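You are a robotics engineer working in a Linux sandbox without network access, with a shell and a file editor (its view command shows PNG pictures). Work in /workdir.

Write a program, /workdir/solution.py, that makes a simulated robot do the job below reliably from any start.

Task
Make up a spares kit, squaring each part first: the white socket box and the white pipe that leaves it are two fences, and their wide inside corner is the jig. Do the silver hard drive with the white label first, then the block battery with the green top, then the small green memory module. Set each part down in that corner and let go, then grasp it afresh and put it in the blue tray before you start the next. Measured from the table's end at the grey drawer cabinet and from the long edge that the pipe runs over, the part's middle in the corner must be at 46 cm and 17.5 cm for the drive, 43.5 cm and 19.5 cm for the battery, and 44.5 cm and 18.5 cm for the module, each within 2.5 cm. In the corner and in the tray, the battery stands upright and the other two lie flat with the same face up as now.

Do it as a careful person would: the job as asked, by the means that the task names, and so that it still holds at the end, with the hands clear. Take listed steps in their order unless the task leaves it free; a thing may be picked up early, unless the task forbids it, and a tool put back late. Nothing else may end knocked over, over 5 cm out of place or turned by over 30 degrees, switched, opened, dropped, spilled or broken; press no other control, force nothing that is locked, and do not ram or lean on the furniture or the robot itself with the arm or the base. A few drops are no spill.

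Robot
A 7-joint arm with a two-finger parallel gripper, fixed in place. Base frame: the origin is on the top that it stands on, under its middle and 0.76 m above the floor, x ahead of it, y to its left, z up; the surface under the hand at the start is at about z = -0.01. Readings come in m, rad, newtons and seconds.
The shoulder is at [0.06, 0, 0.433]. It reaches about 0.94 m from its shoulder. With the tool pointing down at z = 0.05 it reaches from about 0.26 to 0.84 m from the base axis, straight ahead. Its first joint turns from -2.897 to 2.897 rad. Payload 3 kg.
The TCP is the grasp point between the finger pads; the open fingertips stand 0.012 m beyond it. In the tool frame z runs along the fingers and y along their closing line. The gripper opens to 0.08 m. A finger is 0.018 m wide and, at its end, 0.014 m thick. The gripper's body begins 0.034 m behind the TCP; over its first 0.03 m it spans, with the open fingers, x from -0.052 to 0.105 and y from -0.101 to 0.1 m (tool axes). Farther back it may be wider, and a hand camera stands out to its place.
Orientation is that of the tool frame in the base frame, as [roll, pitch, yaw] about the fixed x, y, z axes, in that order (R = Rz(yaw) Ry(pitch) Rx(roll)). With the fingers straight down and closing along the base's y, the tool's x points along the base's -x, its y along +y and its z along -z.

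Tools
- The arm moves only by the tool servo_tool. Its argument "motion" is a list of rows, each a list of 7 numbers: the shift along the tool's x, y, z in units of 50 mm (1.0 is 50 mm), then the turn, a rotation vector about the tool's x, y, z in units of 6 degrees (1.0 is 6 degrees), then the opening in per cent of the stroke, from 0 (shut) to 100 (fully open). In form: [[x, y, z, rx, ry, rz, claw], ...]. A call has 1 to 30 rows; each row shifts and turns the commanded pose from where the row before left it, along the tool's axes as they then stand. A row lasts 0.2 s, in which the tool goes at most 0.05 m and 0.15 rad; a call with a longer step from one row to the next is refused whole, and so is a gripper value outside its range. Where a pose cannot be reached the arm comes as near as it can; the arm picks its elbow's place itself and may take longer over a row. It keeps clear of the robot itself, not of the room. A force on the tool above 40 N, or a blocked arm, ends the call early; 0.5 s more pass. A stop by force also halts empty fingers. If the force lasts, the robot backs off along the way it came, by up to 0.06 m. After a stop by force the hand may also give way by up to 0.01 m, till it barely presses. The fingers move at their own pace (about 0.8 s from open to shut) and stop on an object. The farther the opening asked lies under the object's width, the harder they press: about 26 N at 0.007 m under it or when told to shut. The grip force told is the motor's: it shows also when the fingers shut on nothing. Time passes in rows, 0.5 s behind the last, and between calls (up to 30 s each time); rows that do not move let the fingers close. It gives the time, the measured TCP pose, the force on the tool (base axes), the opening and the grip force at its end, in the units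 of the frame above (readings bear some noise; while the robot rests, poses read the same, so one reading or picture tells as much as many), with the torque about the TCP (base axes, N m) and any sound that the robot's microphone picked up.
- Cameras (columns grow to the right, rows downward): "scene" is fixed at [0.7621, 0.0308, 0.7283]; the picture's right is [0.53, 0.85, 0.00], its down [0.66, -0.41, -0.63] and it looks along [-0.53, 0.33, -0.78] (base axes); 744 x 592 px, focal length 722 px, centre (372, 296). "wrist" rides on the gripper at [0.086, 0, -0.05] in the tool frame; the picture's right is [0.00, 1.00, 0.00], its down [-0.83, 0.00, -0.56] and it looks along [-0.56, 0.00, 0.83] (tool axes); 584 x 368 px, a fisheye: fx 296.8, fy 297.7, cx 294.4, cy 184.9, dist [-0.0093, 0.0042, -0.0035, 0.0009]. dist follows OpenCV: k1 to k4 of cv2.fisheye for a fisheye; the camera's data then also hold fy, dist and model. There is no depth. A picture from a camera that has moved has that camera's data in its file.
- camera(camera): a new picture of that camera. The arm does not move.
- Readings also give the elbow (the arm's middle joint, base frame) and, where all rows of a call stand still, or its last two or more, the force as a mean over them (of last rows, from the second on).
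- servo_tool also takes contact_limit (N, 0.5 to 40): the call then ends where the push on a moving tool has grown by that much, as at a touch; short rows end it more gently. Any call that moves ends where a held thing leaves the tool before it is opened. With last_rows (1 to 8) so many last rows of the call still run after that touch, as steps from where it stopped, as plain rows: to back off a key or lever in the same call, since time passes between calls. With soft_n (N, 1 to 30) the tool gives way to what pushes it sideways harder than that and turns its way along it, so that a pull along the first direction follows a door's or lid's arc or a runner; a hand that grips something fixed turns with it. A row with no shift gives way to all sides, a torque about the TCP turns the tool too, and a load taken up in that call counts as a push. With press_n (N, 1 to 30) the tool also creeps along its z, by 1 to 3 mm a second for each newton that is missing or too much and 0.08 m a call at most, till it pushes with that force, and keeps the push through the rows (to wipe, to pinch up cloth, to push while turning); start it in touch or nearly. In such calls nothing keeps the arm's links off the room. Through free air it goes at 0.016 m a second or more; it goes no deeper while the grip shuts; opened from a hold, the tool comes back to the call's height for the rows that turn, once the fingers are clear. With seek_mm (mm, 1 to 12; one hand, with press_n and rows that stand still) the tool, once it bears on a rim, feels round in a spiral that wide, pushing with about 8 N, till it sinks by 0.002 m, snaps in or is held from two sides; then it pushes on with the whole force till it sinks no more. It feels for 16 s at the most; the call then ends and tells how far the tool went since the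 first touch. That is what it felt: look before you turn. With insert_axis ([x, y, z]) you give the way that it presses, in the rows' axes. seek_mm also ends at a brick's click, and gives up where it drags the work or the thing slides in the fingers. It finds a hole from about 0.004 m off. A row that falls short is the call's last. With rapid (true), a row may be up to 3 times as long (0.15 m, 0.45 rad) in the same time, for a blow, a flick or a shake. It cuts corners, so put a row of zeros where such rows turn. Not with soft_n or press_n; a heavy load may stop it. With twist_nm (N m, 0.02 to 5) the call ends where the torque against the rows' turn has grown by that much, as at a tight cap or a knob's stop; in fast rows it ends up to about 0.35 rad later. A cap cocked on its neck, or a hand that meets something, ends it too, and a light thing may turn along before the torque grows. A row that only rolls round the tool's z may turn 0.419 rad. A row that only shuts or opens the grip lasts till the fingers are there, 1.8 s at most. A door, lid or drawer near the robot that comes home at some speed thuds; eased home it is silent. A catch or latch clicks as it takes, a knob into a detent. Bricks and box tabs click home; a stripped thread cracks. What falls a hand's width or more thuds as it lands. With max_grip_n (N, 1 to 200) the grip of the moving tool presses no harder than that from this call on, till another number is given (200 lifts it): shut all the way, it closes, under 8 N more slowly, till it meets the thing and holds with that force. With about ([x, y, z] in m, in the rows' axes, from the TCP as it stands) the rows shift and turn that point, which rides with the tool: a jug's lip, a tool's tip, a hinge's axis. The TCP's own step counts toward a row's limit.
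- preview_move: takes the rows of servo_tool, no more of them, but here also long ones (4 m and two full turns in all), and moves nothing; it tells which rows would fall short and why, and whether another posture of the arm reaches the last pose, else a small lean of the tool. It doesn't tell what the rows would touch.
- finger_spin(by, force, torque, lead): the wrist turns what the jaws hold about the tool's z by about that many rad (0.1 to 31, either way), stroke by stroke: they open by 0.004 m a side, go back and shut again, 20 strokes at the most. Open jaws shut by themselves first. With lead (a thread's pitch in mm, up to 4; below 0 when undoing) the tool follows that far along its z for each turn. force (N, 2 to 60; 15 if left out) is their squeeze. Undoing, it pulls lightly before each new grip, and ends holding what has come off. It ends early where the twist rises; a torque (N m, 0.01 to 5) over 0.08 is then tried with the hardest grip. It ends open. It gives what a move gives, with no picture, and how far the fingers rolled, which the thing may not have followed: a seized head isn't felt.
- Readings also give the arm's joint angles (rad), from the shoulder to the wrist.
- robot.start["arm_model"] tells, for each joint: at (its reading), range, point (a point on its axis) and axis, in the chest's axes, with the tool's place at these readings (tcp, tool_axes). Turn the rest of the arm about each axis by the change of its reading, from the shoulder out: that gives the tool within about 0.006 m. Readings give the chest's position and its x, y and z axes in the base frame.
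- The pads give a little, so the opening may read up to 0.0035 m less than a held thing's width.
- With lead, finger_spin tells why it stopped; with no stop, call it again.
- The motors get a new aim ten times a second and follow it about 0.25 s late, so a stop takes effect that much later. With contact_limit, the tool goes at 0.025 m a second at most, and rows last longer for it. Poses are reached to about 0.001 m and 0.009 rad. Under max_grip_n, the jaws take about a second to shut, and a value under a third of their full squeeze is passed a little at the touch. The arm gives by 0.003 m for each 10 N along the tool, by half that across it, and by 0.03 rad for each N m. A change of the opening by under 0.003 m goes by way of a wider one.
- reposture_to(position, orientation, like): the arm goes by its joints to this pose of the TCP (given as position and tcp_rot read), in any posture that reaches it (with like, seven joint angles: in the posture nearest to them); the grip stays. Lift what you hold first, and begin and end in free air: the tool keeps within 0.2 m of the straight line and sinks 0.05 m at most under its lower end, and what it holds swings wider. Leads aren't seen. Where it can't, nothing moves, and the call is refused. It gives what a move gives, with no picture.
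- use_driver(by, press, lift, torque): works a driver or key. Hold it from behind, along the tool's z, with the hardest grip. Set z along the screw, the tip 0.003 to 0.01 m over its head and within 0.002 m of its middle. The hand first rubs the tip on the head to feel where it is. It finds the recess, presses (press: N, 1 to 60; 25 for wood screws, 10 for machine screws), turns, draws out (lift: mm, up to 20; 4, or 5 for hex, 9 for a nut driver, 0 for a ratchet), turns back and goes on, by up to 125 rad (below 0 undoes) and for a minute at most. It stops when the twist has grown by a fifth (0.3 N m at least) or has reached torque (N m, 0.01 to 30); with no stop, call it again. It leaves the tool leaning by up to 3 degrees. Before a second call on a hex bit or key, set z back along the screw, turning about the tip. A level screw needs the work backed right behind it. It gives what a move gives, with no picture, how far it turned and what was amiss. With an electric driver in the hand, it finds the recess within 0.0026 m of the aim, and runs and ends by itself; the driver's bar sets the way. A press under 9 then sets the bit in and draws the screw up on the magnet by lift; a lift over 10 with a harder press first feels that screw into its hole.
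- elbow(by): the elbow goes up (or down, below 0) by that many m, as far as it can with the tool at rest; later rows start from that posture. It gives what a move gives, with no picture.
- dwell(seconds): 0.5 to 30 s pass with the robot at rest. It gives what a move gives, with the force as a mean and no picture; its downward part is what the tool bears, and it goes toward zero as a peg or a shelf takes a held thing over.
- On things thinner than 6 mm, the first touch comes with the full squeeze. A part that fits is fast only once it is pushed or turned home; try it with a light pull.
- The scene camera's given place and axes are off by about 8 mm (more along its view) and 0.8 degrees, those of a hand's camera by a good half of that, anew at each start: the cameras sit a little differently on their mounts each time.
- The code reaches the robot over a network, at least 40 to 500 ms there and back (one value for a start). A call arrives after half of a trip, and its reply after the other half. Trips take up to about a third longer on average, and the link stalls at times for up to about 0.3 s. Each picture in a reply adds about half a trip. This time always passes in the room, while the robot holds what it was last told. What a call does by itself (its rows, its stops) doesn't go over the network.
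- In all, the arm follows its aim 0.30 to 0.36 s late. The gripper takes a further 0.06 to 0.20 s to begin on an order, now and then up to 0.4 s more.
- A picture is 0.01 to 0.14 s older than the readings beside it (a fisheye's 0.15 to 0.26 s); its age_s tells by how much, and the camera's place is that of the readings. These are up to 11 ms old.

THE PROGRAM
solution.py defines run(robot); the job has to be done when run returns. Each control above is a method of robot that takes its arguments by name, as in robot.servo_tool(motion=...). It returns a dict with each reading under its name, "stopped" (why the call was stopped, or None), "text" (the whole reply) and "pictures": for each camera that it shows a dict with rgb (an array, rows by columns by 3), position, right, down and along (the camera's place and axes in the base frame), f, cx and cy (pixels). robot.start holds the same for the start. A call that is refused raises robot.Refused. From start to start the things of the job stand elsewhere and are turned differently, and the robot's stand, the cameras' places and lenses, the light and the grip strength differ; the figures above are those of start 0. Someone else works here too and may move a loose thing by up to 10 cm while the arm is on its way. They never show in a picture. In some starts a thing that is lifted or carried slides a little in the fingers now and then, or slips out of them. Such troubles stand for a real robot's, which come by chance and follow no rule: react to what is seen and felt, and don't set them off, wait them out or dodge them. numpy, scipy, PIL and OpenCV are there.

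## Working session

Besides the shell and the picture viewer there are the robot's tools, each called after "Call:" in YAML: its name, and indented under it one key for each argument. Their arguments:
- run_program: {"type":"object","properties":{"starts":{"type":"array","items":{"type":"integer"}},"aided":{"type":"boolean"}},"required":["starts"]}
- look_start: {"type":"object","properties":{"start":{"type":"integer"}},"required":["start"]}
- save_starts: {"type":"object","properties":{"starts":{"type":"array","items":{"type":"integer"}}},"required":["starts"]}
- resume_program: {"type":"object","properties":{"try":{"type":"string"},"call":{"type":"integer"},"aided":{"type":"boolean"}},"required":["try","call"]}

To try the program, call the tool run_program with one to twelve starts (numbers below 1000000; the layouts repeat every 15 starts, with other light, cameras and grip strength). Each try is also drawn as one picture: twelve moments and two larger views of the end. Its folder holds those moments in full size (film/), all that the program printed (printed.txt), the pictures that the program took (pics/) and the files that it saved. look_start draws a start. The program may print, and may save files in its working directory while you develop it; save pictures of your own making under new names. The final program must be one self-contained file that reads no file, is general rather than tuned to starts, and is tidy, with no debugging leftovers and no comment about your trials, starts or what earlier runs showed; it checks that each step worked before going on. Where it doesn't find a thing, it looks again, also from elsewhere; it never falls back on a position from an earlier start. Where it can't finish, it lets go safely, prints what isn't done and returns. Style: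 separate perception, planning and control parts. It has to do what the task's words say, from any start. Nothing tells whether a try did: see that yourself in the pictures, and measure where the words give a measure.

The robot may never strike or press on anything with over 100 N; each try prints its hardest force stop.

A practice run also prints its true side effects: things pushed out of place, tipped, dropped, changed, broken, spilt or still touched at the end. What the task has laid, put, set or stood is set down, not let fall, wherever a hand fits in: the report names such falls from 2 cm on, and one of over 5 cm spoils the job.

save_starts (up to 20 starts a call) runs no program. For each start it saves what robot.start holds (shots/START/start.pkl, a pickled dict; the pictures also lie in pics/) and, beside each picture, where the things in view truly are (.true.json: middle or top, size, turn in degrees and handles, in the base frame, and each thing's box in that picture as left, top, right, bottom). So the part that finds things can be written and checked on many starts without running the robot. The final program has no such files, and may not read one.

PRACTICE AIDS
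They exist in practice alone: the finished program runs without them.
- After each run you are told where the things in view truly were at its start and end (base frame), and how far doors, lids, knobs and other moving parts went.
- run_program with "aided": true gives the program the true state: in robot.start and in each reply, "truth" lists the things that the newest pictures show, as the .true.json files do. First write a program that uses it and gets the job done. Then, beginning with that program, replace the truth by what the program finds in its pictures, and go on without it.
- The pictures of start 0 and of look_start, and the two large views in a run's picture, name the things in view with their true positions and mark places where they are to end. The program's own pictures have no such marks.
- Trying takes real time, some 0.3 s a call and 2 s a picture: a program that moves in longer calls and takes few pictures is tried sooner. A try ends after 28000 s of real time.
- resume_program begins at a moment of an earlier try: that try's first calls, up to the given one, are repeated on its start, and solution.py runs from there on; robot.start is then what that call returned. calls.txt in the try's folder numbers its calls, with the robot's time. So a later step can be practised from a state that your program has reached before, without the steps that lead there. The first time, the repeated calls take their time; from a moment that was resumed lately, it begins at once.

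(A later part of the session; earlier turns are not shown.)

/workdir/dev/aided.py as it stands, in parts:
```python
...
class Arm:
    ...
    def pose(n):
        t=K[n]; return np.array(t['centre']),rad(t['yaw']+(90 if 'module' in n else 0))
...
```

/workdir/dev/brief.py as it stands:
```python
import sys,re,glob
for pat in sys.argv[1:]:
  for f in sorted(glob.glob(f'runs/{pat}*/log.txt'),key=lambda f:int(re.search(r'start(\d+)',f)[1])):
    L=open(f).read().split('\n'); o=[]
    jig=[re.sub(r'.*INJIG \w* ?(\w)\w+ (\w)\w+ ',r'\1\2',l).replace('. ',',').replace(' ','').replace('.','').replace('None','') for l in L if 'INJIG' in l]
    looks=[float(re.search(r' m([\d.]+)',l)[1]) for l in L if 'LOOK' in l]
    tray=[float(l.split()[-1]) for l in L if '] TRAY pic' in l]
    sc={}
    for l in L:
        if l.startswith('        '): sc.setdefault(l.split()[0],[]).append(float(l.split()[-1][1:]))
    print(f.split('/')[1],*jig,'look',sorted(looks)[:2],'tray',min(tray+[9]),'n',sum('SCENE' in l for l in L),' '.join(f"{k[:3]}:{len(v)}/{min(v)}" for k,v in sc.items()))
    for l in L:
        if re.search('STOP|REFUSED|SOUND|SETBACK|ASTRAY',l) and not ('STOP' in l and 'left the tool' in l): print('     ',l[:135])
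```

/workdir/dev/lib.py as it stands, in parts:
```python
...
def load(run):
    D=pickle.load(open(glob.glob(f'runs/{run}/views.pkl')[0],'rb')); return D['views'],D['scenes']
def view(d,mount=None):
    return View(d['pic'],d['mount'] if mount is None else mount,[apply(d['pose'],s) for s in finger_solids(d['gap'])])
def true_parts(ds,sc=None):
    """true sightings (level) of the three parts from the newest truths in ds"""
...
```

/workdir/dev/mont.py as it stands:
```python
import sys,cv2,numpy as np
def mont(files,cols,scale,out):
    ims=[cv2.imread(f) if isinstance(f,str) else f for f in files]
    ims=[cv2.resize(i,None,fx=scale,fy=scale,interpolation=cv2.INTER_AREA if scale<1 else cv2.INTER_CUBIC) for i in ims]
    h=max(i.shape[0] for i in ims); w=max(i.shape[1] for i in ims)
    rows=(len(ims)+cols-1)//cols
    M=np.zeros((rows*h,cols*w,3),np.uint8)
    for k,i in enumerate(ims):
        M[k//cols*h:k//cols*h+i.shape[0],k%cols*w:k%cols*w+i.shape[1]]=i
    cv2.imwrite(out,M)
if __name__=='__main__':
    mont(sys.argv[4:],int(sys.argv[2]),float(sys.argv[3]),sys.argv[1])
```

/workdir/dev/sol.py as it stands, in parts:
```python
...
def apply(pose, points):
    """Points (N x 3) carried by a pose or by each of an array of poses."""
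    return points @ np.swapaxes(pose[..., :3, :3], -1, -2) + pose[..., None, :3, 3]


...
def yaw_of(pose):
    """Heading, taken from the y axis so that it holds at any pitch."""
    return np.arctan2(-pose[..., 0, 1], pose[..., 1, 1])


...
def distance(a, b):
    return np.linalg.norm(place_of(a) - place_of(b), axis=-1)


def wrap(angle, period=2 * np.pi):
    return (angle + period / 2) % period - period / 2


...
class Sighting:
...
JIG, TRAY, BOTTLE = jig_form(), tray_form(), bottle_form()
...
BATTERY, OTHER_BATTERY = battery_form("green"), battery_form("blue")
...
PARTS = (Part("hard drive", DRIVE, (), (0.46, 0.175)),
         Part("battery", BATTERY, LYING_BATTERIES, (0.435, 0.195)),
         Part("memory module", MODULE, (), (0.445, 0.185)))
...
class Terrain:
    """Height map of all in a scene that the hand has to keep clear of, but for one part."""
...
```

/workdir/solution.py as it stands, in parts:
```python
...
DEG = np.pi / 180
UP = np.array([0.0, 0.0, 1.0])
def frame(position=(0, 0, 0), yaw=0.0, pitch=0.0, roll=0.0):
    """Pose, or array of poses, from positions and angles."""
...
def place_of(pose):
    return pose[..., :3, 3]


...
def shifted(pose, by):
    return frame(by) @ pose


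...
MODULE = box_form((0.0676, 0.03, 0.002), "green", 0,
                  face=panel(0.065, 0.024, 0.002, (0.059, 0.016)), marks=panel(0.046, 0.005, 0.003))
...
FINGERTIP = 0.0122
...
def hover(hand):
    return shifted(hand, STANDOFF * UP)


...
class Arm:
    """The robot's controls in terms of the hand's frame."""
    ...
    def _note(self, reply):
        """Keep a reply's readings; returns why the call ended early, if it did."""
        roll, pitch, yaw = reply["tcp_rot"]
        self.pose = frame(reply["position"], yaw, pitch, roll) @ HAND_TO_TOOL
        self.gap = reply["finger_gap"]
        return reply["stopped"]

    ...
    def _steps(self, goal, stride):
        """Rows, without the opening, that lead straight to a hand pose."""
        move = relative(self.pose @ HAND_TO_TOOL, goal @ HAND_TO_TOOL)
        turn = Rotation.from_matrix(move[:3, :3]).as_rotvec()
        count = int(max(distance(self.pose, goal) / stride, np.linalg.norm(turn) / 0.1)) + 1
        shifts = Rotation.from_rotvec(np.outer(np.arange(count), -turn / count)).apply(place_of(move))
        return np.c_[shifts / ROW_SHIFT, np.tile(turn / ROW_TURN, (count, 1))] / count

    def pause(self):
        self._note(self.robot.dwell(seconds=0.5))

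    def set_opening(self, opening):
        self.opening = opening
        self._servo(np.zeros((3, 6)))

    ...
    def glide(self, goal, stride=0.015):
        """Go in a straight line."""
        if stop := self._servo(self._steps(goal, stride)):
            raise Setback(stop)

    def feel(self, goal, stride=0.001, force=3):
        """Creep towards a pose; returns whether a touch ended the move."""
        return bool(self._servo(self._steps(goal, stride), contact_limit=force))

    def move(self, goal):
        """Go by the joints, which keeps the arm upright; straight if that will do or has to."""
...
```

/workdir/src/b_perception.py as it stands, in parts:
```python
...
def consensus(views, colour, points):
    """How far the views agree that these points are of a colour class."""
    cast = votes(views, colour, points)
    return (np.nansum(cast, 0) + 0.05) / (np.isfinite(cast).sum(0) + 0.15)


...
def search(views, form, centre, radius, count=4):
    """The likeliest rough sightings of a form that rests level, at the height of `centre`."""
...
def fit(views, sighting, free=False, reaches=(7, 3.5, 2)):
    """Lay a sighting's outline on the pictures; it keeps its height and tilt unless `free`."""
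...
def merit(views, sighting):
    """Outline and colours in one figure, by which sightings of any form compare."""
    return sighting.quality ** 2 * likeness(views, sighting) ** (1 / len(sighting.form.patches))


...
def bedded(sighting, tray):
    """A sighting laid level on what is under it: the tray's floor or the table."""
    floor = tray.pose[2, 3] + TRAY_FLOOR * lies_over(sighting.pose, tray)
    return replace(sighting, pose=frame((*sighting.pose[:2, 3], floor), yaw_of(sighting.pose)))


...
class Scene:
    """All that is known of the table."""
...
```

Call:
run_program:
  starts: [10,11,12,13,14,16,17,18]
  aided: true

```text
start 10: the program ran to its end; ended at 626 s after 314 calls; force stops 0; side effects: none; picture: runs/009_start10/film.png
truly, at the start (base frame, m): spare hard drive middle [0.444, 0.42, -0.006], turned -127.0 degrees; orange work table top [0.786, 0.942, -0.01], turned -135.0 degrees; blue parts tray top [0.304, 0.516, -0.007], turned -132.0 degrees; block battery middle [0.426, 0.262, 0.014], turned -42.0 degrees; spare memory module middle [0.356, 0.335, -0.008], turned -147.0 degrees; flux cleaner bottle trigger middle [0.458, 0.078, 0.17], turned to -0.0 degrees (shut 0.0, open 20.0); flux cleaner bottle middle [0.445, 0.106, 0.102], turned 115.0 degrees; block battery middle [0.396, 0.212, 0.014], turned -150.0 degrees; insulating tape middle [0.544, 0.205, 0.0], turned -135.0 degrees; foam wiping pad middle [0.612, 0.272, 0.002]; socket box switch middle [0.552, 0.445, 0.035], turned to 12.0 degrees (shut -12.0, open 12.0); dusting brush middle [0.18, 0.358, -0.006], turned -51.0 degrees; blue parts tray middle [0.304, 0.516, -0.001], turned -132.0 degrees
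truly, at the end (base frame, m): spare hard drive middle [0.284, 0.492, -0.002], turned -42.0 degrees; blue parts tray top [0.304, 0.517, -0.007], turned -132.0 degrees; block battery middle [0.312, 0.585, 0.018], turned -42.0 degrees; spare memory module middle [0.354, 0.542, -0.004], turned 48.0 degrees; socket box switch middle [0.552, 0.445, 0.035], turned to 12.0 degrees (shut -12.0, open 12.0); blue parts tray middle [0.304, 0.517, -0.001], turned -132.0 degrees; block battery middle [0.396, 0.212, 0.014], turned -150.0 degrees; hair dryer plug middle [0.7, 0.594, 0.039], turned -135.0 degrees; foam wiping pad middle [0.612, 0.272, 0.002]; dusting brush middle [0.18, 0.358, -0.006], turned -51.0 degrees; flux cleaner bottle trigger middle [0.458, 0.078, 0.17], turned to -0.0 degrees (shut 0.0, open 20.0); insulating tape middle [0.544, 0.205, 0.0], turned -135.0 degrees; flux cleaner bottle middle [0.445, 0.106, 0.102], turned 115.0 degrees
truly, parts that move: flux cleaner bottle trigger turns from 0 (shut) to 20 (open) degrees: -0 at the start, -0 to -0 on the way, -0 at the end; socket box switch turns from -12 (shut) to 12 (open) degrees: 12 at the start, 12 to 12 on the way, 12 at the end
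Setback: the fingers did not close on the part
The kit is complete: all three parts were squared and are in the tray.

start 11: the program ran to its end; ended at 524 s after 273 calls; force stops 0; side effects: none; picture: runs/009_start11/film.png
truly, at the start (base frame, m): spare hard drive middle [0.32, 0.405, 0.004], turned 8.0 degrees; orange work table top [-0.373, 0.29, 0.0], turned 0.0 degrees; blue parts tray top [0.309, 0.22, 0.003], turned 3.0 degrees; block battery middle [0.361, 0.51, 0.024], turned 128.0 degrees; spare memory module middle [0.492, 0.398, 0.002], turned -12.0 degrees; dusting brush middle [0.508, 0.244, 0.004], turned 84.0 degrees; block battery middle [0.459, 0.5, 0.024], turned -15.0 degrees; blue parts tray middle [0.309, 0.22, 0.009], turned 3.0 degrees; flux cleaner bottle trigger middle [0.47, 0.669, 0.18], turned to -0.0 degrees (shut 0.0, open 20.0); flux cleaner bottle middle [0.46, 0.64, 0.112], turned -110.0 degrees; socket box switch middle [0.145, 0.476, 0.045], turned to 12.0 degrees (shut -12.0, open 12.0)
truly, at the end (base frame, m): spare hard drive middle [0.278, 0.217, 0.008], turned -87.0 degrees; orange work table top [-0.373, 0.29, 0.0], turned 0.0 degrees; blue parts tray top [0.31, 0.22, 0.003], turned 3.0 degrees; block battery middle [0.364, 0.264, 0.028], turned 93.0 degrees; spare memory module middle [0.358, 0.202, 0.006], turned 3.0 degrees; flux cleaner bottle trigger middle [0.47, 0.669, 0.18], turned to -0.0 degrees (shut 0.0, open 20.0); block battery middle [0.459, 0.5, 0.024], turned -15.0 degrees; flux cleaner bottle middle [0.46, 0.64, 0.112], turned -110.0 degrees; socket box switch middle [0.145, 0.476, 0.045], turned to 12.0 degrees (shut -12.0, open 12.0); dusting brush middle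 [0.508, 0.244, 0.004], turned 84.0 degrees; blue parts tray middle [0.31, 0.22, 0.009], turned 3.0 degrees; insulating tape middle [0.32, 0.64, 0.01], turned 0.0 degrees; foam wiping pad middle [0.225, 0.64, 0.012]
truly, parts that move: flux cleaner bottle trigger turns from 0 (shut) to 20 (open) degrees: -0 at the start, -0 to -0 on the way, -0 at the end; socket box switch turns from -12 (shut) to 12 (open) degrees: 12 at the start, 12 to 12 on the way, 12 at the end; second spares cabinet drawer slides from 0 (shut) to 355 (open) mm: 0 at the start, 0 to 0 on the way, 0 at the end
The kit is complete: all three parts were squared and are in the tray.

start 12: the program ran to its end; ended at 590 s after 329 calls; force stops 0; side effects: none; picture: runs/009_start12/film.png
truly, at the start (base frame, m): spare hard drive middle [0.521, 0.076, -0.006], turned -172.0 degrees; orange work table top [1.173, 0.11, -0.01], turned 180.0 degrees; blue parts tray top [0.53, 0.209, -0.007], turned -177.0 degrees; block battery middle [0.489, -0.136, 0.014], turned 62.0 degrees; spare memory module middle [0.432, 0.02, -0.008], turned 168.0 degrees; dusting brush middle [0.331, 0.185, -0.006], turned -96.0 degrees; blue parts tray middle [0.53, 0.209, -0.001], turned -177.0 degrees; block battery middle [0.38, -0.071, 0.014], turned 165.0 degrees
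truly, at the end (base frame, m): spare hard drive middle [0.521, 0.076, -0.006], turned -172.0 degrees; blue parts tray top [0.53, 0.209, -0.007], turned -177.0 degrees; block battery middle [0.489, -0.136, 0.014], turned 62.0 degrees; spare memory module middle [0.432, 0.02, -0.008], turned 168.0 degrees; blue parts tray middle [0.53, 0.209, -0.001], turned -177.0 degrees; socket box switch middle [0.655, -0.076, 0.035], turned to 12.0 degrees (shut -12.0, open 12.0)
truly, parts that move: socket box switch turns from -12 (shut) to 12 (open) degrees: 12 at the start, 12 to 12 on the way, 12 at the end; flux cleaner bottle trigger turns from 0 (shut) to 20 (open) degrees: -0 at the start, -0 to -0 on the way, -0 at the end
Setback: there is no room for the hand at the part or at its place
Setback: there is no room for the hand at the part or at its place
Setback: there is no room for the hand at the part or at its place
Setback: there is no room for the hand at the part or at its place
Setback: there is no room for the hand at the part or at its place
Setback: there is no room for the hand at the part or at its place
Setback: there is no room for the hand at the part or at its place
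Setback: there is no room for the hand at the part or at its place
Setback: there is no room for the hand at the part or at its place
Setback: there is no room for the hand at the part or at its place
Setback: there is no room for the hand at the part or at its place
Setback: there is no room for the hand at the part or at its place
Not done: hard drive, battery, memory module

start 13: the program ran to its end; ended at 1371 s after 708 calls; force stops 0; side effects: spare memory module was let fall 4 cm into its place; picture: runs/009_start13/film.png
truly, at the start (base frame, m): spare hard drive middle [0.399, 0.38, -0.006], turned -127.0 degrees; orange work table top [0.751, 0.907, -0.01], turned -135.0 degrees; blue parts tray top [0.266, 0.484, -0.007], turned -132.0 degrees; block battery middle [0.385, 0.279, 0.014], turned 110.0 degrees; spare memory module middle [0.266, 0.246, -0.008], turned -147.0 degrees; flux cleaner bottle trigger middle [0.423, 0.043, 0.17], turned to -0.0 degrees (shut 0.0, open 20.0); flux cleaner bottle middle [0.41, 0.071, 0.102], turned 115.0 degrees; insulating tape middle [0.509, 0.17, 0.0], turned -135.0 degrees; block battery middle [0.358, 0.18, 0.014], turned -150.0 degrees; foam wiping pad middle [0.576, 0.237, 0.002]; socket box switch middle [0.517, 0.41, 0.035], turned to 12.0 degrees (shut -12.0, open 12.0)
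truly, at the end (base frame, m): spare hard drive middle [0.247, 0.463, -0.002], turned -42.0 degrees; blue parts tray top [0.266, 0.484, -0.007], turned -132.0 degrees; block battery middle [0.333, 0.499, 0.018], turned -42.0 degrees; spare memory module middle [0.594, 0.36, -0.008], turned 59.0 degrees; dusting brush middle [0.142, 0.326, -0.006], turned -51.0 degrees; blue parts tray middle [0.266, 0.484, -0.001], turned -132.0 degrees; block battery middle [0.358, 0.18, 0.014], turned -150.0 degrees; flux cleaner bottle middle [0.41, 0.071, 0.102], turned 115.0 degrees; flux cleaner bottle trigger middle [0.423, 0.043, 0.17], turned to -0.0 degrees (shut 0.0, open 20.0); socket box switch middle [0.517, 0.41, 0.035], turned to 12.0 degrees (shut -12.0, open 12.0)
truly, parts that move: flux cleaner bottle trigger turns from 0 (shut) to 20 (open) degrees: -0 at the start, -0 to -0 on the way, -0 at the end; socket box switch turns from -12 (shut) to 12 (open) degrees: 12 at the start, 12 to 12 on the way, 12 at the end; top spares cabinet drawer slides from 0 (shut) to 355 (open) mm: 0 at the start, 0 to 0 on the way, 0 at the end
Setback: the held thing left the tool; the commanded pose is now the measured one
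Setback: the held thing left the tool; the commanded pose is now the measured one
Setback: the held thing left the tool; the commanded pose is now the measured one
Setback: the held thing left the tool; the commanded pose is now the measured one
Setback: there is no room for the hand at the part or at its place
Setback: there is no room for the hand at the part or at its place
Setback: there is no room for the hand at the part or at its place
Setback: there is no room for the hand at the part or at its place
Setback: there is no room for the hand at the part or at its place
Setback: the hard drive is not in sight
Not done: memory module

start 14: the program ran to its end; ended at 850 s after 456 calls; force stops 0; side effects: none; picture: runs/009_start14/film.png
truly, at the start (base frame, m): spare hard drive middle [0.613, 0.045, -0.006], turned -172.0 degrees; orange work table top [1.173, 0.11, -0.01], turned 180.0 degrees; blue parts tray top [0.53, 0.219, -0.007], turned -177.0 degrees; block battery middle [0.438, -0.081, 0.014], turned -104.0 degrees; spare memory module middle [0.429, 0.062, -0.008], turned 168.0 degrees; blue parts tray middle [0.53, 0.219, -0.001], turned -177.0 degrees; dusting brush middle [0.331, 0.195, -0.006], turned -96.0 degrees; block battery middle [0.38, -0.061, 0.014], turned 165.0 degrees; socket box switch middle [0.655, -0.076, 0.035], turned to 12.0 degrees (shut -12.0, open 12.0); flux cleaner bottle trigger middle [0.329, -0.269, 0.17], turned to -0.0 degrees (shut 0.0, open 20.0); flux cleaner bottle middle [0.34, -0.24, 0.102], turned 70.0 degrees
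truly, at the end (base frame, m): spare hard drive middle [0.562, 0.22, -0.002], turned 92.0 degrees; blue parts tray top [0.53, 0.219, -0.007], turned -177.0 degrees; block battery middle [0.473, 0.256, 0.018], turned 93.0 degrees; spare memory module middle [0.483, 0.195, -0.004], turned -177.0 degrees; socket box switch middle [0.655, -0.076, 0.035], turned to 12.0 degrees (shut -12.0, open 12.0); blue parts tray middle [0.53, 0.219, -0.001], turned -177.0 degrees; block battery middle [0.38, -0.061, 0.014], turned 165.0 degrees; dusting brush middle [0.331, 0.195, -0.006], turned -96.0 degrees; hair dryer plug middle [0.865, -0.075, 0.039], turned 180.0 degrees; flux cleaner bottle trigger middle [0.329, -0.269, 0.17], turned to -0.0 degrees (shut 0.0, open 20.0); foam wiping pad middle [0.575, -0.24, 0.002]; flux cleaner bottle middle [0.34, -0.24, 0.102], turned 70.0 degrees; insulating tape middle [0.48, -0.24, 0.0], turned 180.0 degrees
truly, parts that move: socket box switch turns from -12 (shut) to 12 (open) degrees: 12 at the start, 12 to 12 on the way, 12 at the end; flux cleaner bottle trigger turns from 0 (shut) to 20 (open) degrees: -0 at the start, -0 to -0 on the way, -0 at the end
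Setback: the held thing left the tool; the commanded pose is now the measured one
Setback: the hard drive is not where it was
The kit is complete: all three parts were squared and are in the tray.

start 16: the program ran to its end; ended at 659 s after 379 calls; force stops 0; side effects: none; picture: runs/009_start16/film.png
truly, at the start (base frame, m): spare hard drive middle [0.373, 0.394, -0.006], turned -127.0 degrees; orange work table top [0.751, 0.907, -0.01], turned -135.0 degrees; blue parts tray top [0.27, 0.479, -0.007], turned -132.0 degrees; block battery middle [0.388, 0.234, 0.014], turned -3.0 degrees; spare memory module middle [0.298, 0.281, -0.008], turned -147.0 degrees; flux cleaner bottle trigger middle [0.423, 0.043, 0.17], turned to -0.0 degrees (shut 0.0, open 20.0); flux cleaner bottle middle [0.41, 0.071, 0.102], turned 115.0 degrees; block battery middle [0.362, 0.175, 0.014], turned -150.0 degrees; insulating tape middle [0.509, 0.17, 0.0], turned -135.0 degrees; socket box switch middle [0.517, 0.41, 0.035], turned to 12.0 degrees (shut -12.0, open 12.0); foam wiping pad middle [0.576, 0.237, 0.002]; dusting brush middle [0.146, 0.321, -0.006], turned -51.0 degrees; blue parts tray middle [0.27, 0.479, -0.001], turned -132.0 degrees
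truly, at the end (base frame, m): spare hard drive middle [0.292, 0.503, -0.002], turned -41.0 degrees; blue parts tray top [0.27, 0.479, -0.007], turned -132.0 degrees; block battery middle [0.203, 0.465, 0.018], turned 138.0 degrees; spare memory module middle [0.251, 0.427, -0.004], turned 48.0 degrees; socket box switch middle [0.517, 0.41, 0.035], turned to 12.0 degrees (shut -12.0, open 12.0); blue parts tray middle [0.27, 0.479, -0.001], turned -132.0 degrees; block battery middle [0.362, 0.175, 0.014], turned -150.0 degrees; dusting brush middle [0.146, 0.321, -0.006], turned -51.0 degrees; flux cleaner bottle trigger middle [0.423, 0.043, 0.17], turned to -0.0 degrees (shut 0.0, open 20.0); foam wiping pad middle [0.576, 0.237, 0.002]; flux cleaner bottle middle [0.41, 0.071, 0.102], turned 115.0 degrees; insulating tape middle [0.509, 0.17, 0.0], turned -135.0 degrees; hair dryer plug middle [0.665, 0.559, 0.039], turned -135.0 degrees
truly, parts that move: flux cleaner bottle trigger turns from 0 (shut) to 20 (open) degrees: -0 at the start, -0 to -0 on the way, -0 at the end; socket box switch turns from -12 (shut) to 12 (open) degrees: 12 at the start, 12 to 12 on the way, 12 at the end
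Setback: the held thing left the tool; the commanded pose is now the measured one
Setback: stopped in row 4: the held thing left the tool; the commanded pose is now the measured one
The kit is complete: all three parts were squared and are in the tray.

start 17: the program ran to its end; ended at 829 s after 442 calls; force stops 0; side effects: none; picture: runs/009_start17/film.png
truly, at the start (base frame, m): spare hard drive middle [0.278, 0.377, 0.004], turned 8.0 degrees; orange work table top [-0.372, 0.29, 0.0], turned 0.0 degrees; blue parts tray top [0.27, 0.189, 0.003], turned 3.0 degrees; block battery middle [0.37, 0.496, 0.024], turned 0.0 degrees; spare memory module middle [0.495, 0.402, 0.002], turned -12.0 degrees; socket box switch middle [0.145, 0.476, 0.045], turned to 12.0 degrees (shut -12.0, open 12.0); hair dryer plug middle [-0.065, 0.475, 0.049], turned 0.0 degrees; foam wiping pad middle [0.225, 0.64, 0.012]; block battery middle [0.42, 0.469, 0.024], turned -15.0 degrees; blue parts tray middle [0.27, 0.189, 0.009], turned 3.0 degrees; insulating tape middle [0.32, 0.64, 0.01], turned 0.0 degrees; flux cleaner bottle middle [0.46, 0.64, 0.112], turned -110.0 degrees; network plug middle [-0.134, 0.586, 0.005], turned -47.0 degrees; hair dryer cord middle [-0.108, 0.226, 0.006]
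truly, at the end (base frame, m): spare hard drive middle [0.306, 0.194, 0.008], turned -177.0 degrees; orange work table top [-0.372, 0.29, 0.0], turned 0.0 degrees; blue parts tray top [0.27, 0.189, 0.003], turned 3.0 degrees; block battery middle [0.335, 0.144, 0.028], turned -177.0 degrees; spare memory module middle [0.219, 0.198, 0.006], turned -87.0 degrees; block battery middle [0.42, 0.469, 0.024], turned -15.0 degrees; flux cleaner bottle middle [0.46, 0.64, 0.112], turned -110.0 degrees; socket box switch middle [0.145, 0.476, 0.045], turned to 12.0 degrees (shut -12.0, open 12.0); dusting brush middle [0.469, 0.213, 0.004], turned 84.0 degrees; blue parts tray middle [0.27, 0.189, 0.009], turned 3.0 degrees; insulating tape middle [0.32, 0.64, 0.01], turned 0.0 degrees; foam wiping pad middle [0.225, 0.64, 0.012]
truly, parts that move: socket box switch turns from -12 (shut) to 12 (open) degrees: 12 at the start, 12 to 12 on the way, 12 at the end; flux cleaner bottle trigger turns from 0 (shut) to 20 (open) degrees: -0 at the start, -0 to -0 on the way, -0 at the end; top spares cabinet drawer slides from 0 (shut) to 355 (open) mm: 0 at the start, 0 to 0 on the way, 0 at the end; second spares cabinet drawer slides from 0 (shut) to 355 (open) mm: 0 at the start, 0 to 0 on the way, 0 at the end
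Setback: the held thing left the tool; the commanded pose is now the measured one
Setback: the held thing left the tool; the commanded pose is now the measured one
Setback: the held thing left the tool; the commanded pose is now the measured one
The kit is complete: all three parts were squared and are in the tray.

start 18: the program ran to its end; ended at 566 s after 290 calls; force stops 0; side effects: none; picture: runs/009_start18/film.png
truly, at the start (base frame, m): spare hard drive middle [0.442, 0.31, 0.004], turned 8.0 degrees; orange work table top [-0.272, 0.19, 0.0], turned 0.0 degrees; blue parts tray top [0.399, 0.12, 0.003], turned 3.0 degrees; block battery middle [0.5, 0.38, 0.024], turned -139.0 degrees; spare memory module middle [0.603, 0.314, 0.002], turned -12.0 degrees; hair dryer plug middle [0.035, 0.375, 0.049], turned 0.0 degrees; network plug middle [-0.034, 0.486, 0.005], turned -47.0 degrees; network plug middle [-0.063, 0.473, 0.005], turned -17.0 degrees; socket box switch middle [0.245, 0.376, 0.045], turned to 12.0 degrees (shut -12.0, open 12.0); three-pin plug middle [-0.165, 0.521, 0.02], turned 25.0 degrees; usb plug middle [-0.173, 0.441, 0.004], turned 178.0 degrees; phone charger usb plug middle [-0.208, 0.475, 0.012], turned -179.0 degrees; blue network lead middle [-0.212, 0.516, 0.014]; spare white lead middle [-0.22, 0.497, 0.016]; phone charger lead middle [-0.192, 0.546, 0.003]; slim disc drive middle [-0.194, 0.28, 0.027], turned -4.0 degrees
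truly, at the end (base frame, m): spare hard drive middle [0.367, 0.117, 0.008], turned 92.0 degrees; orange work table top [-0.272, 0.19, 0.0], turned 0.0 degrees; blue parts tray top [0.398, 0.12, 0.003], turned 3.0 degrees; block battery middle [0.452, 0.164, 0.028], turned -87.0 degrees; spare memory module middle [0.447, 0.1, 0.006], turned 3.0 degrees; flux cleaner bottle trigger middle [0.57, 0.569, 0.18], turned to -0.0 degrees (shut 0.0, open 20.0); block battery middle [0.549, 0.4, 0.024], turned -15.0 degrees; flux cleaner bottle middle [0.56, 0.54, 0.112], turned -110.0 degrees; dusting brush middle [0.598, 0.144, 0.004], turned 84.0 degrees; socket box switch middle [0.245, 0.376, 0.045], turned to 12.0 degrees (shut -12.0, open 12.0); blue parts tray middle [0.398, 0.12, 0.009], turned 3.0 degrees; insulating tape middle [0.42, 0.54, 0.01], turned 0.0 degrees; foam wiping pad middle [0.325, 0.54, 0.012]
truly, parts that move: socket box switch turns from -12 (shut) to 12 (open) degrees: 12 at the start, 12 to 12 on the way, 12 at the end; flux cleaner bottle trigger turns from 0 (shut) to 20 (open) degrees: -0 at the start, -0 to -0 on the way, -0 at the end; top spares cabinet drawer slides from 0 (shut) to 355 (open) mm: 0 at the start, 0 to 0 on the way, 0 at the end; second spares cabinet drawer slides from 0 (shut) to 355 (open) mm: 0 at the start, 0 to 0 on the way, 0 at the end
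The kit is complete: all three parts were squared and are in the tray.
```

```bash
cd /workdir && python3 dev/brief.py 009 | grep -v 'no room' | cut -c1-210
```

```text
009_start10 dT[4,-14][4,-14] rT[2,-6][2,-6] mT[4,-13][4,-12] look [0.35, 0.36] tray 0.91 n 7 jig:7/0.0 tra:7/0.5 dri:7/0.6 bat:14/0.35 mod:7/0.45 bot:7/0.14
      [424 c209] SETBACK in work the fingers did not close on the part
      [456 c230] ASTRAY pic38 module2 [ 0.433  0.272 -0.01 ] y127 t0 q0.81 err [ 0.7 -0.5] 1d tilt 0 m0.45
      [501 c252] ASTRAY pic43 module2 [ 0.432  0.273 -0.01 ] y127 t0 q0.98 err [ 0.3 -0.2] 1d tilt 0 m0.75
009_start11 dT[4,-13][4,-15] rT[3,-5][2,-6] mT[3,-12][3,-14] look [0.28, 0.33] tray 0.95 n 6 jig:6/0.0 tra:6/0.49 dri:6/0.81 bat:12/0.48 mod:6/0.62 bot:6/0.17
009_start12 look [] tray 9 n 14 jig:14/0.0 tra:14/0.7 dri:14/0.76 bat:24/0.21 mod:14/0.32 bot:14/0.14
009_start13 dT[3,-14][4,-14] rT[3,-5][4,-5] rT[5,-3][5,-4] rT[-0,-4][0,-6] mT[4,-12][4,-12] look [0.3, 0.36] tray 0.94 n 14 jig:14/0.0 tra:14/0.53 dri:12/0.3 bat:28/0.28 mod:12/0.23 bot:14/0.11
      [123 c63] SETBACK in work the held thing left the tool; the commanded pose is now the measured one
      [163 c88] ASTRAY pic20 drive7 [ 0.446  0.342 -0.007] y39 t1 q0.91 err [-0.4  0.3] 1d tilt 2 m0.72
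      [200 c107] ASTRAY pic25 drive7 [ 0.446  0.343 -0.008] y38 t3 q0.76 err [-0.2  0.8] 0d tilt 2 m0.50
      [410 c208] SETBACK in work the held thing left the tool; the commanded pose is now the measured one
      [451 c234] ASTRAY pic42 battery45 [ 0.592  0.383 -0.01 ] y139 t0 q0.73 err [-0.8 -0. ] 4d tilt 0 m0.40
      [503 c255] ASTRAY pic47 battery45 [ 0.592  0.383 -0.01 ] y135 t0 q0.80 err [-0.5 -0.2] 0d tilt 0 m0.53
      [583 c286] SETBACK in work the held thing left the tool; the commanded pose is now the measured one
      [618 c308] ASTRAY pic55 battery45 [ 0.548  0.327 -0.01 ] y131 t0 q0.76 err [-0.9 -0. ] -1d tilt 0 m0.44
      [674 c333] ASTRAY pic60 battery45 [ 0.549  0.327 -0.01 ] y133 t0 q0.68 err [-0.1 -0.2] 1d tilt 0 m0.40
      [908 c440] SETBACK in work the held thing left the tool; the commanded pose is now the measured one
      [942 c463] ASTRAY pic77 drive7 [ 0.248  0.464 -0.005] y140 t4 q0.59 err [1.1 0.5] 2d tilt 0 m0.33
      [982 c485] ASTRAY pic82 drive7 [ 0.247  0.463 -0.004] y138 t2 q0.76 err [-0.2  0.5] 0d tilt 0 m0.55
      [982 c485] ASTRAY pic82 module2 [ 0.593  0.36  -0.01 ] y150 t0 q0.67 err [-0.8  0.3] 1d tilt 0 m0.23
      [1023 c509] ASTRAY pic87 module2 [ 0.594  0.36  -0.01 ] y149 t0 q0.92 err [0.1 0.4] -0d tilt 0 m0.46
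      [1152 c584] ASTRAY pic102 None None
      [1196 c609] ASTRAY pic107 module2 [ 0.594  0.36  -0.01 ] y149 t0 q0.92 err [0.1 0.4] 0d tilt 0 m0.45
      [1237 c633] ASTRAY pic112 module2 [ 0.593  0.361 -0.01 ] y149 t0 q0.57 err [-1.4  1.1] -0d tilt 0 m0.16
      [1278 c655] ASTRAY pic117 module2 [ 0.594  0.36  -0.01 ] y149 t0 q0.93 err [0.1 0.4] 0d tilt 0 m0.48
      [1321 c681] ASTRAY pic122 drive7 [0.098 0.181 0.101] y1 t2 q0.84 err [-149.1 -282. ] 43d tilt 0 m0.42
      [1364 c706] ASTRAY pic127 None None
      [1364 c706] SETBACK in work the hard drive is not in sight
009_start14 dT[4,-15][4,-16] dT[4,-15][4,-17] rT[2,-5][2,-6] mT[6,-14][6,-15] look [0.0, 0.34] tray 0.9 n 9 jig:9/0.0 tra:9/0.44 dri:8/0.43 bat:18/0.36 mod:9/0.33 bot:9/0.14
      [185 c97] SETBACK in work the held thing left the tool; the commanded pose is now the measured one
      [251 c131] ASTRAY pic22 drive7 [0.555 0.14  0.007] y93 t19 q0.84 err [-0.   0.8] 0d tilt 17 m0.69
      [292 c153] ASTRAY pic27 drive7 [0.555 0.141 0.006] y93 t19 q0.81 err [-0.  2.] -0d tilt 17 m0.63
      [376 c195] SETBACK in work the hard drive is not where it was
      [410 c219] ASTRAY pic39 drive7 [ 0.512  0.002 -0.01 ] y3 t0 q0.98 err [0.1 0.1] -0d tilt 0 m0.90
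      [451 c243] ASTRAY pic44 drive7 [ 0.512  0.002 -0.01 ] y2 t0 q0.78 err [-0.1  0.3] -1d tilt 0 m0.57
009_start16 dT[3,-13][4,-12] rT[2,-4][3,-5] mT[4,-12][5,-12] look [0.45, 0.45] tray 0.93 n 8 jig:8/0.0 tra:8/0.51 dri:8/0.63 bat:16/0.45 mod:8/0.48 bot:8/0.12
      [120 c67] SETBACK in work the held thing left the tool; the commanded pose is now the measured one
      [152 c90] ASTRAY pic20 drive7 [ 0.448  0.332 -0.01 ] y84 t0 q0.82 err [0.3 0. ] 0d tilt 2 m0.63
      [190 c113] ASTRAY pic25 drive7 [ 0.448  0.332 -0.009] y84 t1 q0.84 err [-0.   0.4] 0d tilt 2 m0.66
      [215 c123] SETBACK in work stopped in row 4: the held thing left the tool; the commanded pose is now the measured one
      [249 c148] ASTRAY pic31 drive7 [ 0.447  0.333 -0.01 ] y85 t0 q0.88 err [ 0.8 -0.2] -0d tilt 2 m0.72
      [287 c171] ASTRAY pic36 drive7 [ 0.446  0.333 -0.009] y84 t2 q0.82 err [0.3 0.2] -1d tilt 2 m0.64
009_start17 dT[3,-13][4,-14] rT[2,-4][3,-6] mT[3,-12][4,-13] look [0.23, 0.27] tray 0.99 n 9 jig:9/0.0 tra:9/0.57 dri:9/0.74 bat:18/0.36 mod:9/0.4 bot:9/0.2
      [255 c139] SETBACK in work the held thing left the tool; the commanded pose is now the measured one
      [290 c163] ASTRAY pic29 battery45 [ 0.247  0.546 -0.   ] y149 t0 q0.79 err [ 0.9 -1.2] 1d tilt 0 m0.50
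      [339 c181] ASTRAY pic34 battery45 [ 0.247  0.546 -0.   ] y148 t0 q0.76 err [ 0.5 -0.8] -0d tilt 0 m0.52
      [512 c264] SETBACK in work the held thing left the tool; the commanded pose is now the measured one
      [549 c289] ASTRAY pic49 module2 [ 0.468  0.413 -0.   ] y97 t0 q0.78 err [ 0.2 -0.8] -1d tilt 0 m0.48
      [590 c311] ASTRAY pic54 module2 [ 0.468  0.413 -0.   ] y98 t0 q0.96 err [-0.  -0.9] 0d tilt 0 m0.78
      [620 c323] SETBACK in work the held thing left the tool; the commanded pose is now the measured one
      [660 c349] ASTRAY pic60 module2 [ 0.31   0.471 -0.   ] y20 t0 q0.78 err [ 1.  -1.2] -0d tilt 0 m0.47
      [701 c372] ASTRAY pic65 module2 [ 0.309  0.471 -0.   ] y20 t0 q0.93 err [ 0.4 -0.9] 0d tilt 0 m0.64
009_start18 dT[4,-14][4,-14] rT[2,-5][2,-6] mT[4,-13][4,-13] look [0.36, 0.39] tray 0.94 n 6 jig:6/0.0 tra:6/0.61 dri:6/0.32 bat:11/0.37 mod:6/0.53 bot:6/0.14
      [232 c124] ASTRAY pic23 battery45 [ 0.5   0.38 -0.  ] y39 t0 q0.89 err [-0.2  0.2] -2d tilt 0 m0.59
      [285 c146] ASTRAY pic28 battery45 [ 0.5   0.38 -0.  ] y41 t0 q0.69 err [0.  0.3] -0d tilt 0 m0.43
```

```bash
cd /workdir && cat >> dev/lib.py <<'E'
def scene_from(s):
    return Scene(Sighting(JIG,s['jig']),Sighting(TRAY,s['tray']),{PARTS[k]:Sighting(PARTS[k].form,p) for k,p in s['parts'].items()},{(BOTTLE if b else OTHER_BATTERY):Sighting(BOTTLE if b else OTHER_BATTERY,p) for b,p in s['by'].items()},s['clutter'].copy())
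def terr_img(sc,k=2):
    T=Terrain(sc); im=cv2.applyColorMap(np.clip(np.sqrt(T.widened[0]/.06)*255,0,255).astype(np.uint8),cv2.COLORMAP_BONE)
    return cv2.resize(np.ascontiguousarray(im.transpose(1,0,2)[::-1][170:490,100:420]),None,fx=k,fy=k,interpolation=0)
E
cat > dev/t12.py <<'E'
from lib import *
ims=[]
for run,j,i in (('009_start12',3,10),('009_start13',-3,None)):
    D,S=load(run); sc=scene_from(S[j]); ims.append(cv2.resize(terr_img(sc),(584,584)))
    if i is None: i=[k for k,d in enumerate(D) if .1<d['pose'][2,3]<.16][-8]
    ims.append(np.pad(D[i]['pic']['rgb'][:,:,::-1],((0,216),(0,0),(0,0))))
mont(ims,2,1,'dev/m1.png')
E
python3 dev/t12.py && echo ok
```

```text
ok
```

View /workdir/dev/m1.png

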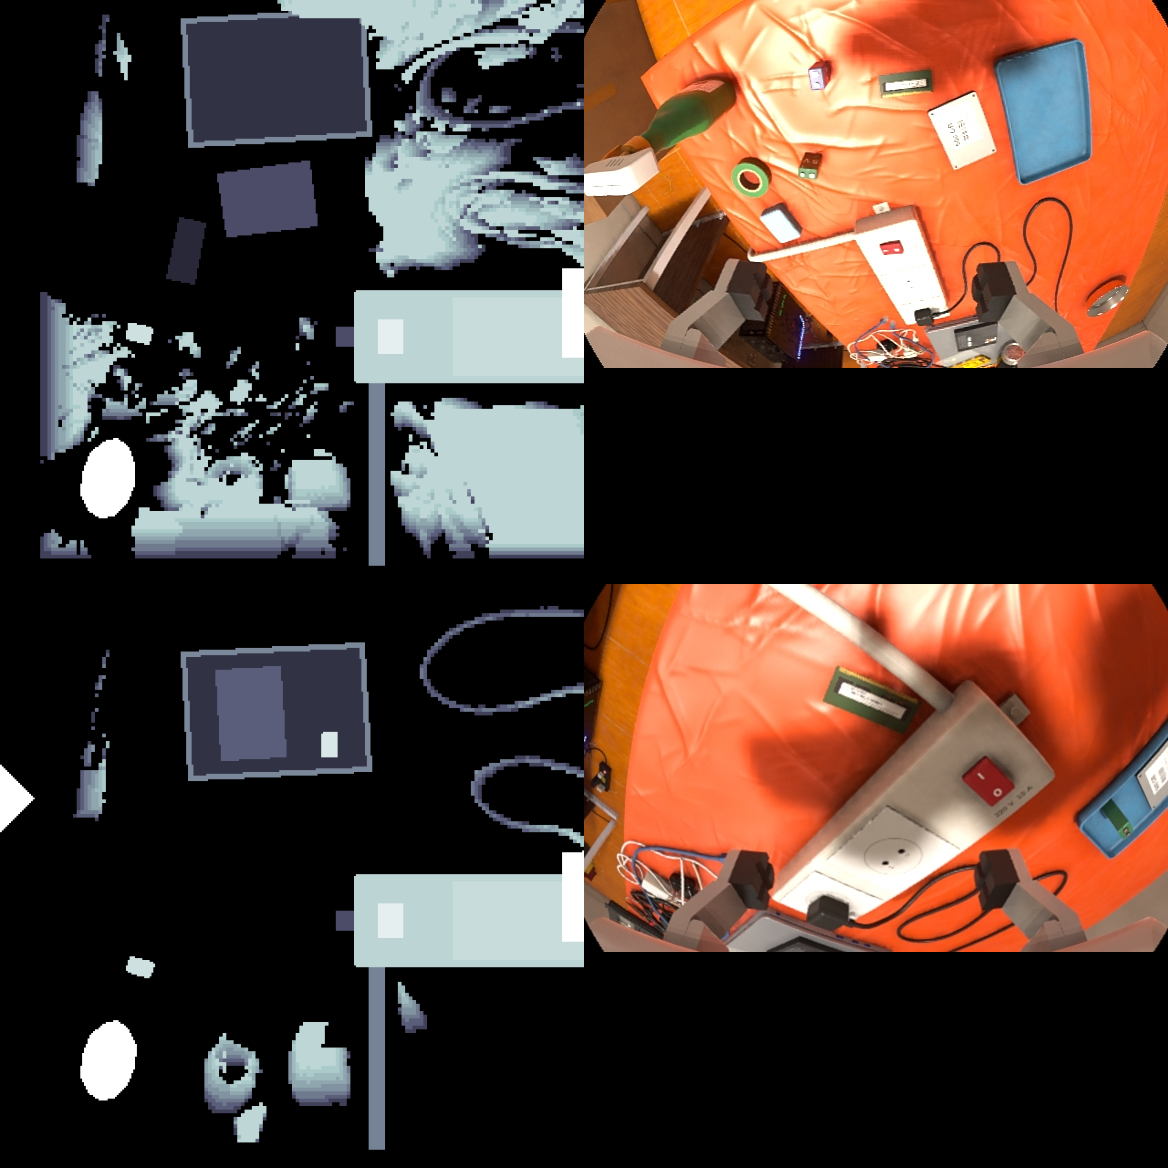

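Call:
save_starts:
  starts: [20,21,22,23,24,25,26,27,28,29,30,31,32,33,34,35,36,37,38,39]

```text
shots/20: start.pkl, pics/000_scene.true.json, pics/000_wrist.true.json
shots/21: start.pkl, pics/000_scene.true.json, pics/000_wrist.true.json
shots/22: start.pkl, pics/000_scene.true.json, pics/000_wrist.true.json
shots/23: start.pkl, pics/000_scene.true.json, pics/000_wrist.true.json
shots/24: start.pkl, pics/000_scene.true.json, pics/000_wrist.true.json
shots/25: start.pkl, pics/000_scene.true.json, pics/000_wrist.true.json
shots/26: start.pkl, pics/000_scene.true.json, pics/000_wrist.true.json
shots/27: start.pkl, pics/000_scene.true.json, pics/000_wrist.true.json
shots/28: start.pkl, pics/000_scene.true.json, pics/000_wrist.true.json
shots/29: start.pkl, pics/000_scene.true.json, pics/000_wrist.true.json
shots/30: start.pkl, pics/000_scene.true.json, pics/000_wrist.true.json
shots/31: start.pkl, pics/000_scene.true.json, pics/000_wrist.true.json
shots/32: start.pkl, pics/000_scene.true.json, pics/000_wrist.true.json
shots/33: start.pkl, pics/000_scene.true.json, pics/000_wrist.true.json
shots/34: start.pkl, pics/000_scene.true.json, pics/000_wrist.true.json
shots/35: start.pkl, pics/000_scene.true.json, pics/000_wrist.true.json
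shots/36: start.pkl, pics/000_scene.true.json, pics/000_wrist.true.json
shots/37: start.pkl, pics/000_scene.true.json, pics/000_wrist.true.json
shots/38: start.pkl, pics/000_scene.true.json, pics/000_wrist.true.json
shots/39: start.pkl, pics/000_scene.true.json, pics/000_wrist.true.json
```

```bash
cd /workdir && sed -n '505,512p' runs/009_start13/calls.txt | cut -c1-100; cat > dev/x_drag.py <<'E'


def run(robot):
    np.set_printoptions(precision=4, suppress=True)
    arm = Arm(robot)
    P = frame((0.594, 0.360, -0.0099), 149 * DEG); J = 45 * DEG
    hand = frame(place_of(P) + (0.003 + FINGERTIP) * UP, 135 * DEG)
    arm.move(shifted(hand, 0.12 * UP)); arm.glide(hover(hand))
    seen = Sighting(MODULE, P)
    for force, d in ((3, 0.015), (6, 0.015)):
        arm.set_opening(0.008)
        print(arm.feel(shifted(hand, 0.008 * UP), stride=0.004), arm.feel(shifted(hand, -0.005 * UP)), arm.pose[:3, 3])
        goal = shifted(arm.pose, (d * np.cos(J), d * np.sin(J), 0))
        rows = np.c_[np.r_[np.zeros((4, 6)), arm._steps(goal, 0.002)], np.full(len(arm._steps(goal, 0.002)) + 4, 10)].tolist()
        r = robot.servo_tool(motion=rows, press_n=force); arm._note(r); print(r["text"][:420])
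        hand = arm.pose
        arm.glide(hover(arm.pose)); arm.set_opening(0.08); arm.pause()
        r = robot.camera(camera="wrist"); print([t for t in r["truth"] if "module" in t["name"]])
E
cat src/*.py dev/x_drag.py > solution.py
```

```text
505 1018.0 s servo_tool
506 1020.7 s reposture_to
507 1021.8 s servo_tool
508 1023.0 s dwell
509 1023.2 s camera
510 1027.9 s servo_tool
511 1029.5 s servo_tool
512 1033.9 s reposture_to
```

Call:
resume_program:
  try: "009_start13"
  call: 509
  aided: true

```text
start 13: the program ran to its end; ended at 1065 s after 19 calls; force stops 0; side effects: spare memory module was let fall 4 cm into its place; picture: runs/011_start13/film.png
truly, at the start (base frame, m): spare hard drive middle [0.399, 0.38, -0.006], turned -127.0 degrees; orange work table top [0.751, 0.907, -0.01], turned -135.0 degrees; blue parts tray top [0.266, 0.484, -0.007], turned -132.0 degrees; block battery middle [0.385, 0.279, 0.014], turned 110.0 degrees; spare memory module middle [0.266, 0.246, -0.008], turned -147.0 degrees; flux cleaner bottle trigger middle [0.423, 0.043, 0.17], turned to -0.0 degrees (shut 0.0, open 20.0); flux cleaner bottle middle [0.41, 0.071, 0.102], turned 115.0 degrees; insulating tape middle [0.509, 0.17, 0.0], turned -135.0 degrees; block battery middle [0.358, 0.18, 0.014], turned -150.0 degrees; foam wiping pad middle [0.576, 0.237, 0.002]; socket box switch middle [0.517, 0.41, 0.035], turned to 12.0 degrees (shut -12.0, open 12.0)
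truly, at the end (base frame, m): spare hard drive middle [0.247, 0.463, -0.002], turned -42.0 degrees; blue parts tray top [0.266, 0.484, -0.007], turned -132.0 degrees; block battery middle [0.333, 0.499, 0.018], turned -42.0 degrees; spare memory module middle [0.613, 0.379, -0.008], turned 59.0 degrees; socket box switch middle [0.517, 0.41, 0.035], turned to 12.0 degrees (shut -12.0, open 12.0); foam wiping pad middle [0.576, 0.237, 0.002]; hair dryer plug middle [0.665, 0.559, 0.039], turned -135.0 degrees; network plug middle [0.792, 0.529, -0.005], turned 178.0 degrees; insulating tape middle [0.509, 0.17, 0.0], turned -135.0 degrees; network plug middle [0.803, 0.559, -0.005], turned -152.0 degrees; block battery middle [0.358, 0.18, 0.014], turned -150.0 degrees; flux cleaner bottle middle [0.41, 0.071, 0.102], turned 115.0 degrees; blue parts tray middle [0.266, 0.484, -0.001], turned -132.0 degrees; usb plug middle [0.858, 0.659, -0.006], turned 43.0 degrees; phone charger lead middle [0.946, 0.598, -0.007]; hair dryer cord middle [0.519, 0.766, -0.004]
truly, parts that move: flux cleaner bottle trigger turns from 0 (shut) to 20 (open) degrees: -0 at the start, -0 to -0 on the way, -0 at the end; socket box switch turns from -12 (shut) to 12 (open) degrees: 12 at the start, 12 to 12 on the way, 12 at the end
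False True [0.5936 0.3591 0.0054]
time: 1041.5
position: [0.604, 0.3703, 0.0057]
tcp_rot: [-3.14, -0.002, -0.786]
wrist_force: [-0.9, -1.4, 3.1]
wrist_torque: [-0.01, 0.02, 0.02]
finger_gap: 0.008
grasp_force: 0.1
joint angles: [0.59, 1.068, 0.007, 1.585, -0.016, 0.487, -1.749]
elbow: [0.3232, 0.1769, 0.511]
joints allow a turn about the tool's z of: [4.363, -2.269]
chest position: [-0.0001, 0.0001, 0.4331]
chest axes: [[1.0, 0.0, 0.0001], [0.0, 1.0,
[{'name': 'spare memory module', 'centre': [0.603, 0.369, -0.008], 'size': [0.03, 0.068, 0.003], 'yaw': 59.0, 'tilt': 0, 'foot_top_z': [-0.01, -0.007]}]
False True [0.6042 0.3704 0.0054]
time: 1059.5
position: [0.6152, 0.3808, 0.0054]
tcp_rot: [3.138, 0.0, -0.786]
wrist_force: [-1.8, -3.0, 5.8]
wrist_torque: [-0.02, 0.03, 0.0]
finger_gap: 0.0083
grasp_force: 0.0
joint angles: [0.579, 1.107, 0.024, 1.501, -0.044, 0.538, -1.728]
elbow: [0.3251, 0.1776, 0.5036]
joints allow a turn about the tool's z of: [4.363, -2.269]
chest position: [-0.0001, 0.0001, 0.4331]
chest axes: [[1.0, 0.0, 0.0001], [0.0, 1.0,
[{'name': 'spare memory module', 'centre': [0.613, 0.379, -0.008], 'size': [0.03, 0.068, 0.003], 'yaw': 59.0, 'tilt': 0, 'foot_top_z': [-0.01, -0.007]}]
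```

```bash
cd /workdir
cat > dev/t13.py <<'E'
from lib import *
R=[]
for s in range(40):
    P=pickle.load(open(f'shots/{s}/start.pkl','rb'))['pictures']; o=[s]
    for c in('wrist','scene'):
        im=np.asarray(P[c]['rgb'],float); r,g,b=im.transpose(2,0,1); m=(r>1.6*g)&(r>110)&(g<2.6*b+10)
        o+=[np.median(im[m],0).astype(int),int(np.percentile((g-b)[m],50)),round(float(np.median(np.abs(cv2.Laplacian(g,-1))[m])),1)]
    R.append(o)
R.sort(key=lambda o:o[2])
for o in R[:5]+R[18:20]+R[-5:]: print(*o)
print(); R.sort(key=lambda o:o[1][0])
for o in R[:3]+R[-3:]: print(*o)
print(); R.sort(key=lambda o:o[5])
for o in R[:3]+R[-3:]: print(*o)
E
python3 dev/t13.py
cat > dev/t9.py <<'E'
from lib import *
for run in sys.argv[1:]:
    D,S=load(run)
    for s in S[2:]:
        ds=D[s['n']-5:s['n']]; tp=true_parts(ds,s); tray=Sighting(TRAY,s['tray']); o=[]
        c=(place_of(s['jig'])+place_of(s['tray']))/2
        for k in tp:
            got=s['parts'].get(k) if k<3 else s['by'].get(False)
            if tp[k][1]>3 or got is not None and distance(got,tp[k][0])<.004: continue
            V=[view(d) for d in ds]
            F=PARTS[k].form if k<3 else OTHER_BATTERY; T=Sighting(F,tp[k][0])
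            f=fit(V,bedded(T,tray)); G=search(V,F,(*T.pose[:2,3],c[2]),.15)
            o.append(f"{k} {got is not None} e{distance(f.pose,T.pose)*1000:.1f} q{f.quality:.2f} m{merit(V,f):.2f} {np.round([consensus(V,c_,apply(f.pose,p)).mean() for c_,p in F.patches],2)} G{[(int(distance(g.pose,T.pose)*1000),int(wrap(yaw_of(g.pose)-yaw_of(T.pose),np.pi)/DEG)) for g in G]}")
        if o: print(run[-2:],s['n'],*o,sep=' | ')
E
python3 dev/t9.py 009_start1{2,3,4,8}
```

```text
2 [208  79  37] 36 3.0 [211  78  37] 40 3.0
3 [193  73  35] 36 3.0 [190  73  35] 38 3.0
23 [207  76  38] 37 3.0 [214  76  30] 45 3.0
27 [230 111  72] 37 3.0 [254 104  54] 50 3.0
19 [217  87  46] 38 3.0 [228  88  50] 38 4.0
15 [228  89  48] 41 3.0 [229  95  58] 37 4.0
24 [245 102  59] 41 3.0 [244 101  57] 41 3.0
30 [251 115  64] 48 3.0 [217  98  57] 40 4.0
17 [254 118  66] 50 4.0 [245 113  66] 44 3.0
18 [250 100  48] 50 4.0 [230  88  42] 45 4.0
8 [254 113  58] 51 3.0 [235  92  47] 43 3.0
12 [254 113  53] 59 4.0 [210  77  35] 42 3.0

3 [193  73  35] 36 3.0 [190  73  35] 38 3.0
38 [203  79  38] 39 3.0 [227  88  48] 40 3.0
23 [207  76  38] 37 3.0 [214  76  30] 45 3.0
17 [254 118  66] 50 4.0 [245 113  66] 44 3.0
8 [254 113  58] 51 3.0 [235  92  47] 43 3.0
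12 [254 113  53] 59 4.0 [210  77  35] 42 3.0

28 [246  93  49] 41 3.0 [232  99  60] 35 3.0
32 [228  85  41] 42 4.0 [204  78  44] 36 4.0
16 [245 101  59] 40 4.0 [213  97  60] 36 3.0
6 [225  87  46] 42 3.0 [248  95  44] 49 3.0
27 [230 111  72] 37 3.0 [254 104  54] 50 3.0
21 [243 112  73] 40 3.0 [255 113  62] 52 4.0
12 | 14 | 1 False e0.8 q0.49 m0.19 [0.59 0.98 0.86] G[(0, -2)]
12 | 19 | 1 False e0.7 q0.47 m0.18 [0.6  0.98 0.87] G[(0, -2)]
12 | 44 | 1 False e0.8 q0.50 m0.21 [0.65 0.98 0.93] G[(0, -2)]
12 | 49 | 1 False e0.9 q0.48 m0.19 [0.59 0.98 0.88] G[(0, -2)]
13 | 77 | 0 False e2.8 q0.48 m0.21 [0.93 0.92] G[(5, 1), (45, -8), (53, 1)]
13 | 102 | 2 False e1.7 q0.52 m0.10 [0.05 0.97 0.96] G[(3, 1), (20, 1), (21, 1), (25, -89)]
13 | 112 | 2 False e1.8 q0.57 m0.16 [0.12 0.97 0.94] G[(2, 1), (20, 11), (23, -9), (22, -9)]
13 | 122 | 0 False e1.8 q0.44 m0.18 [0.93 0.94] G[(5, 1), (45, -8), (53, 1)]
```

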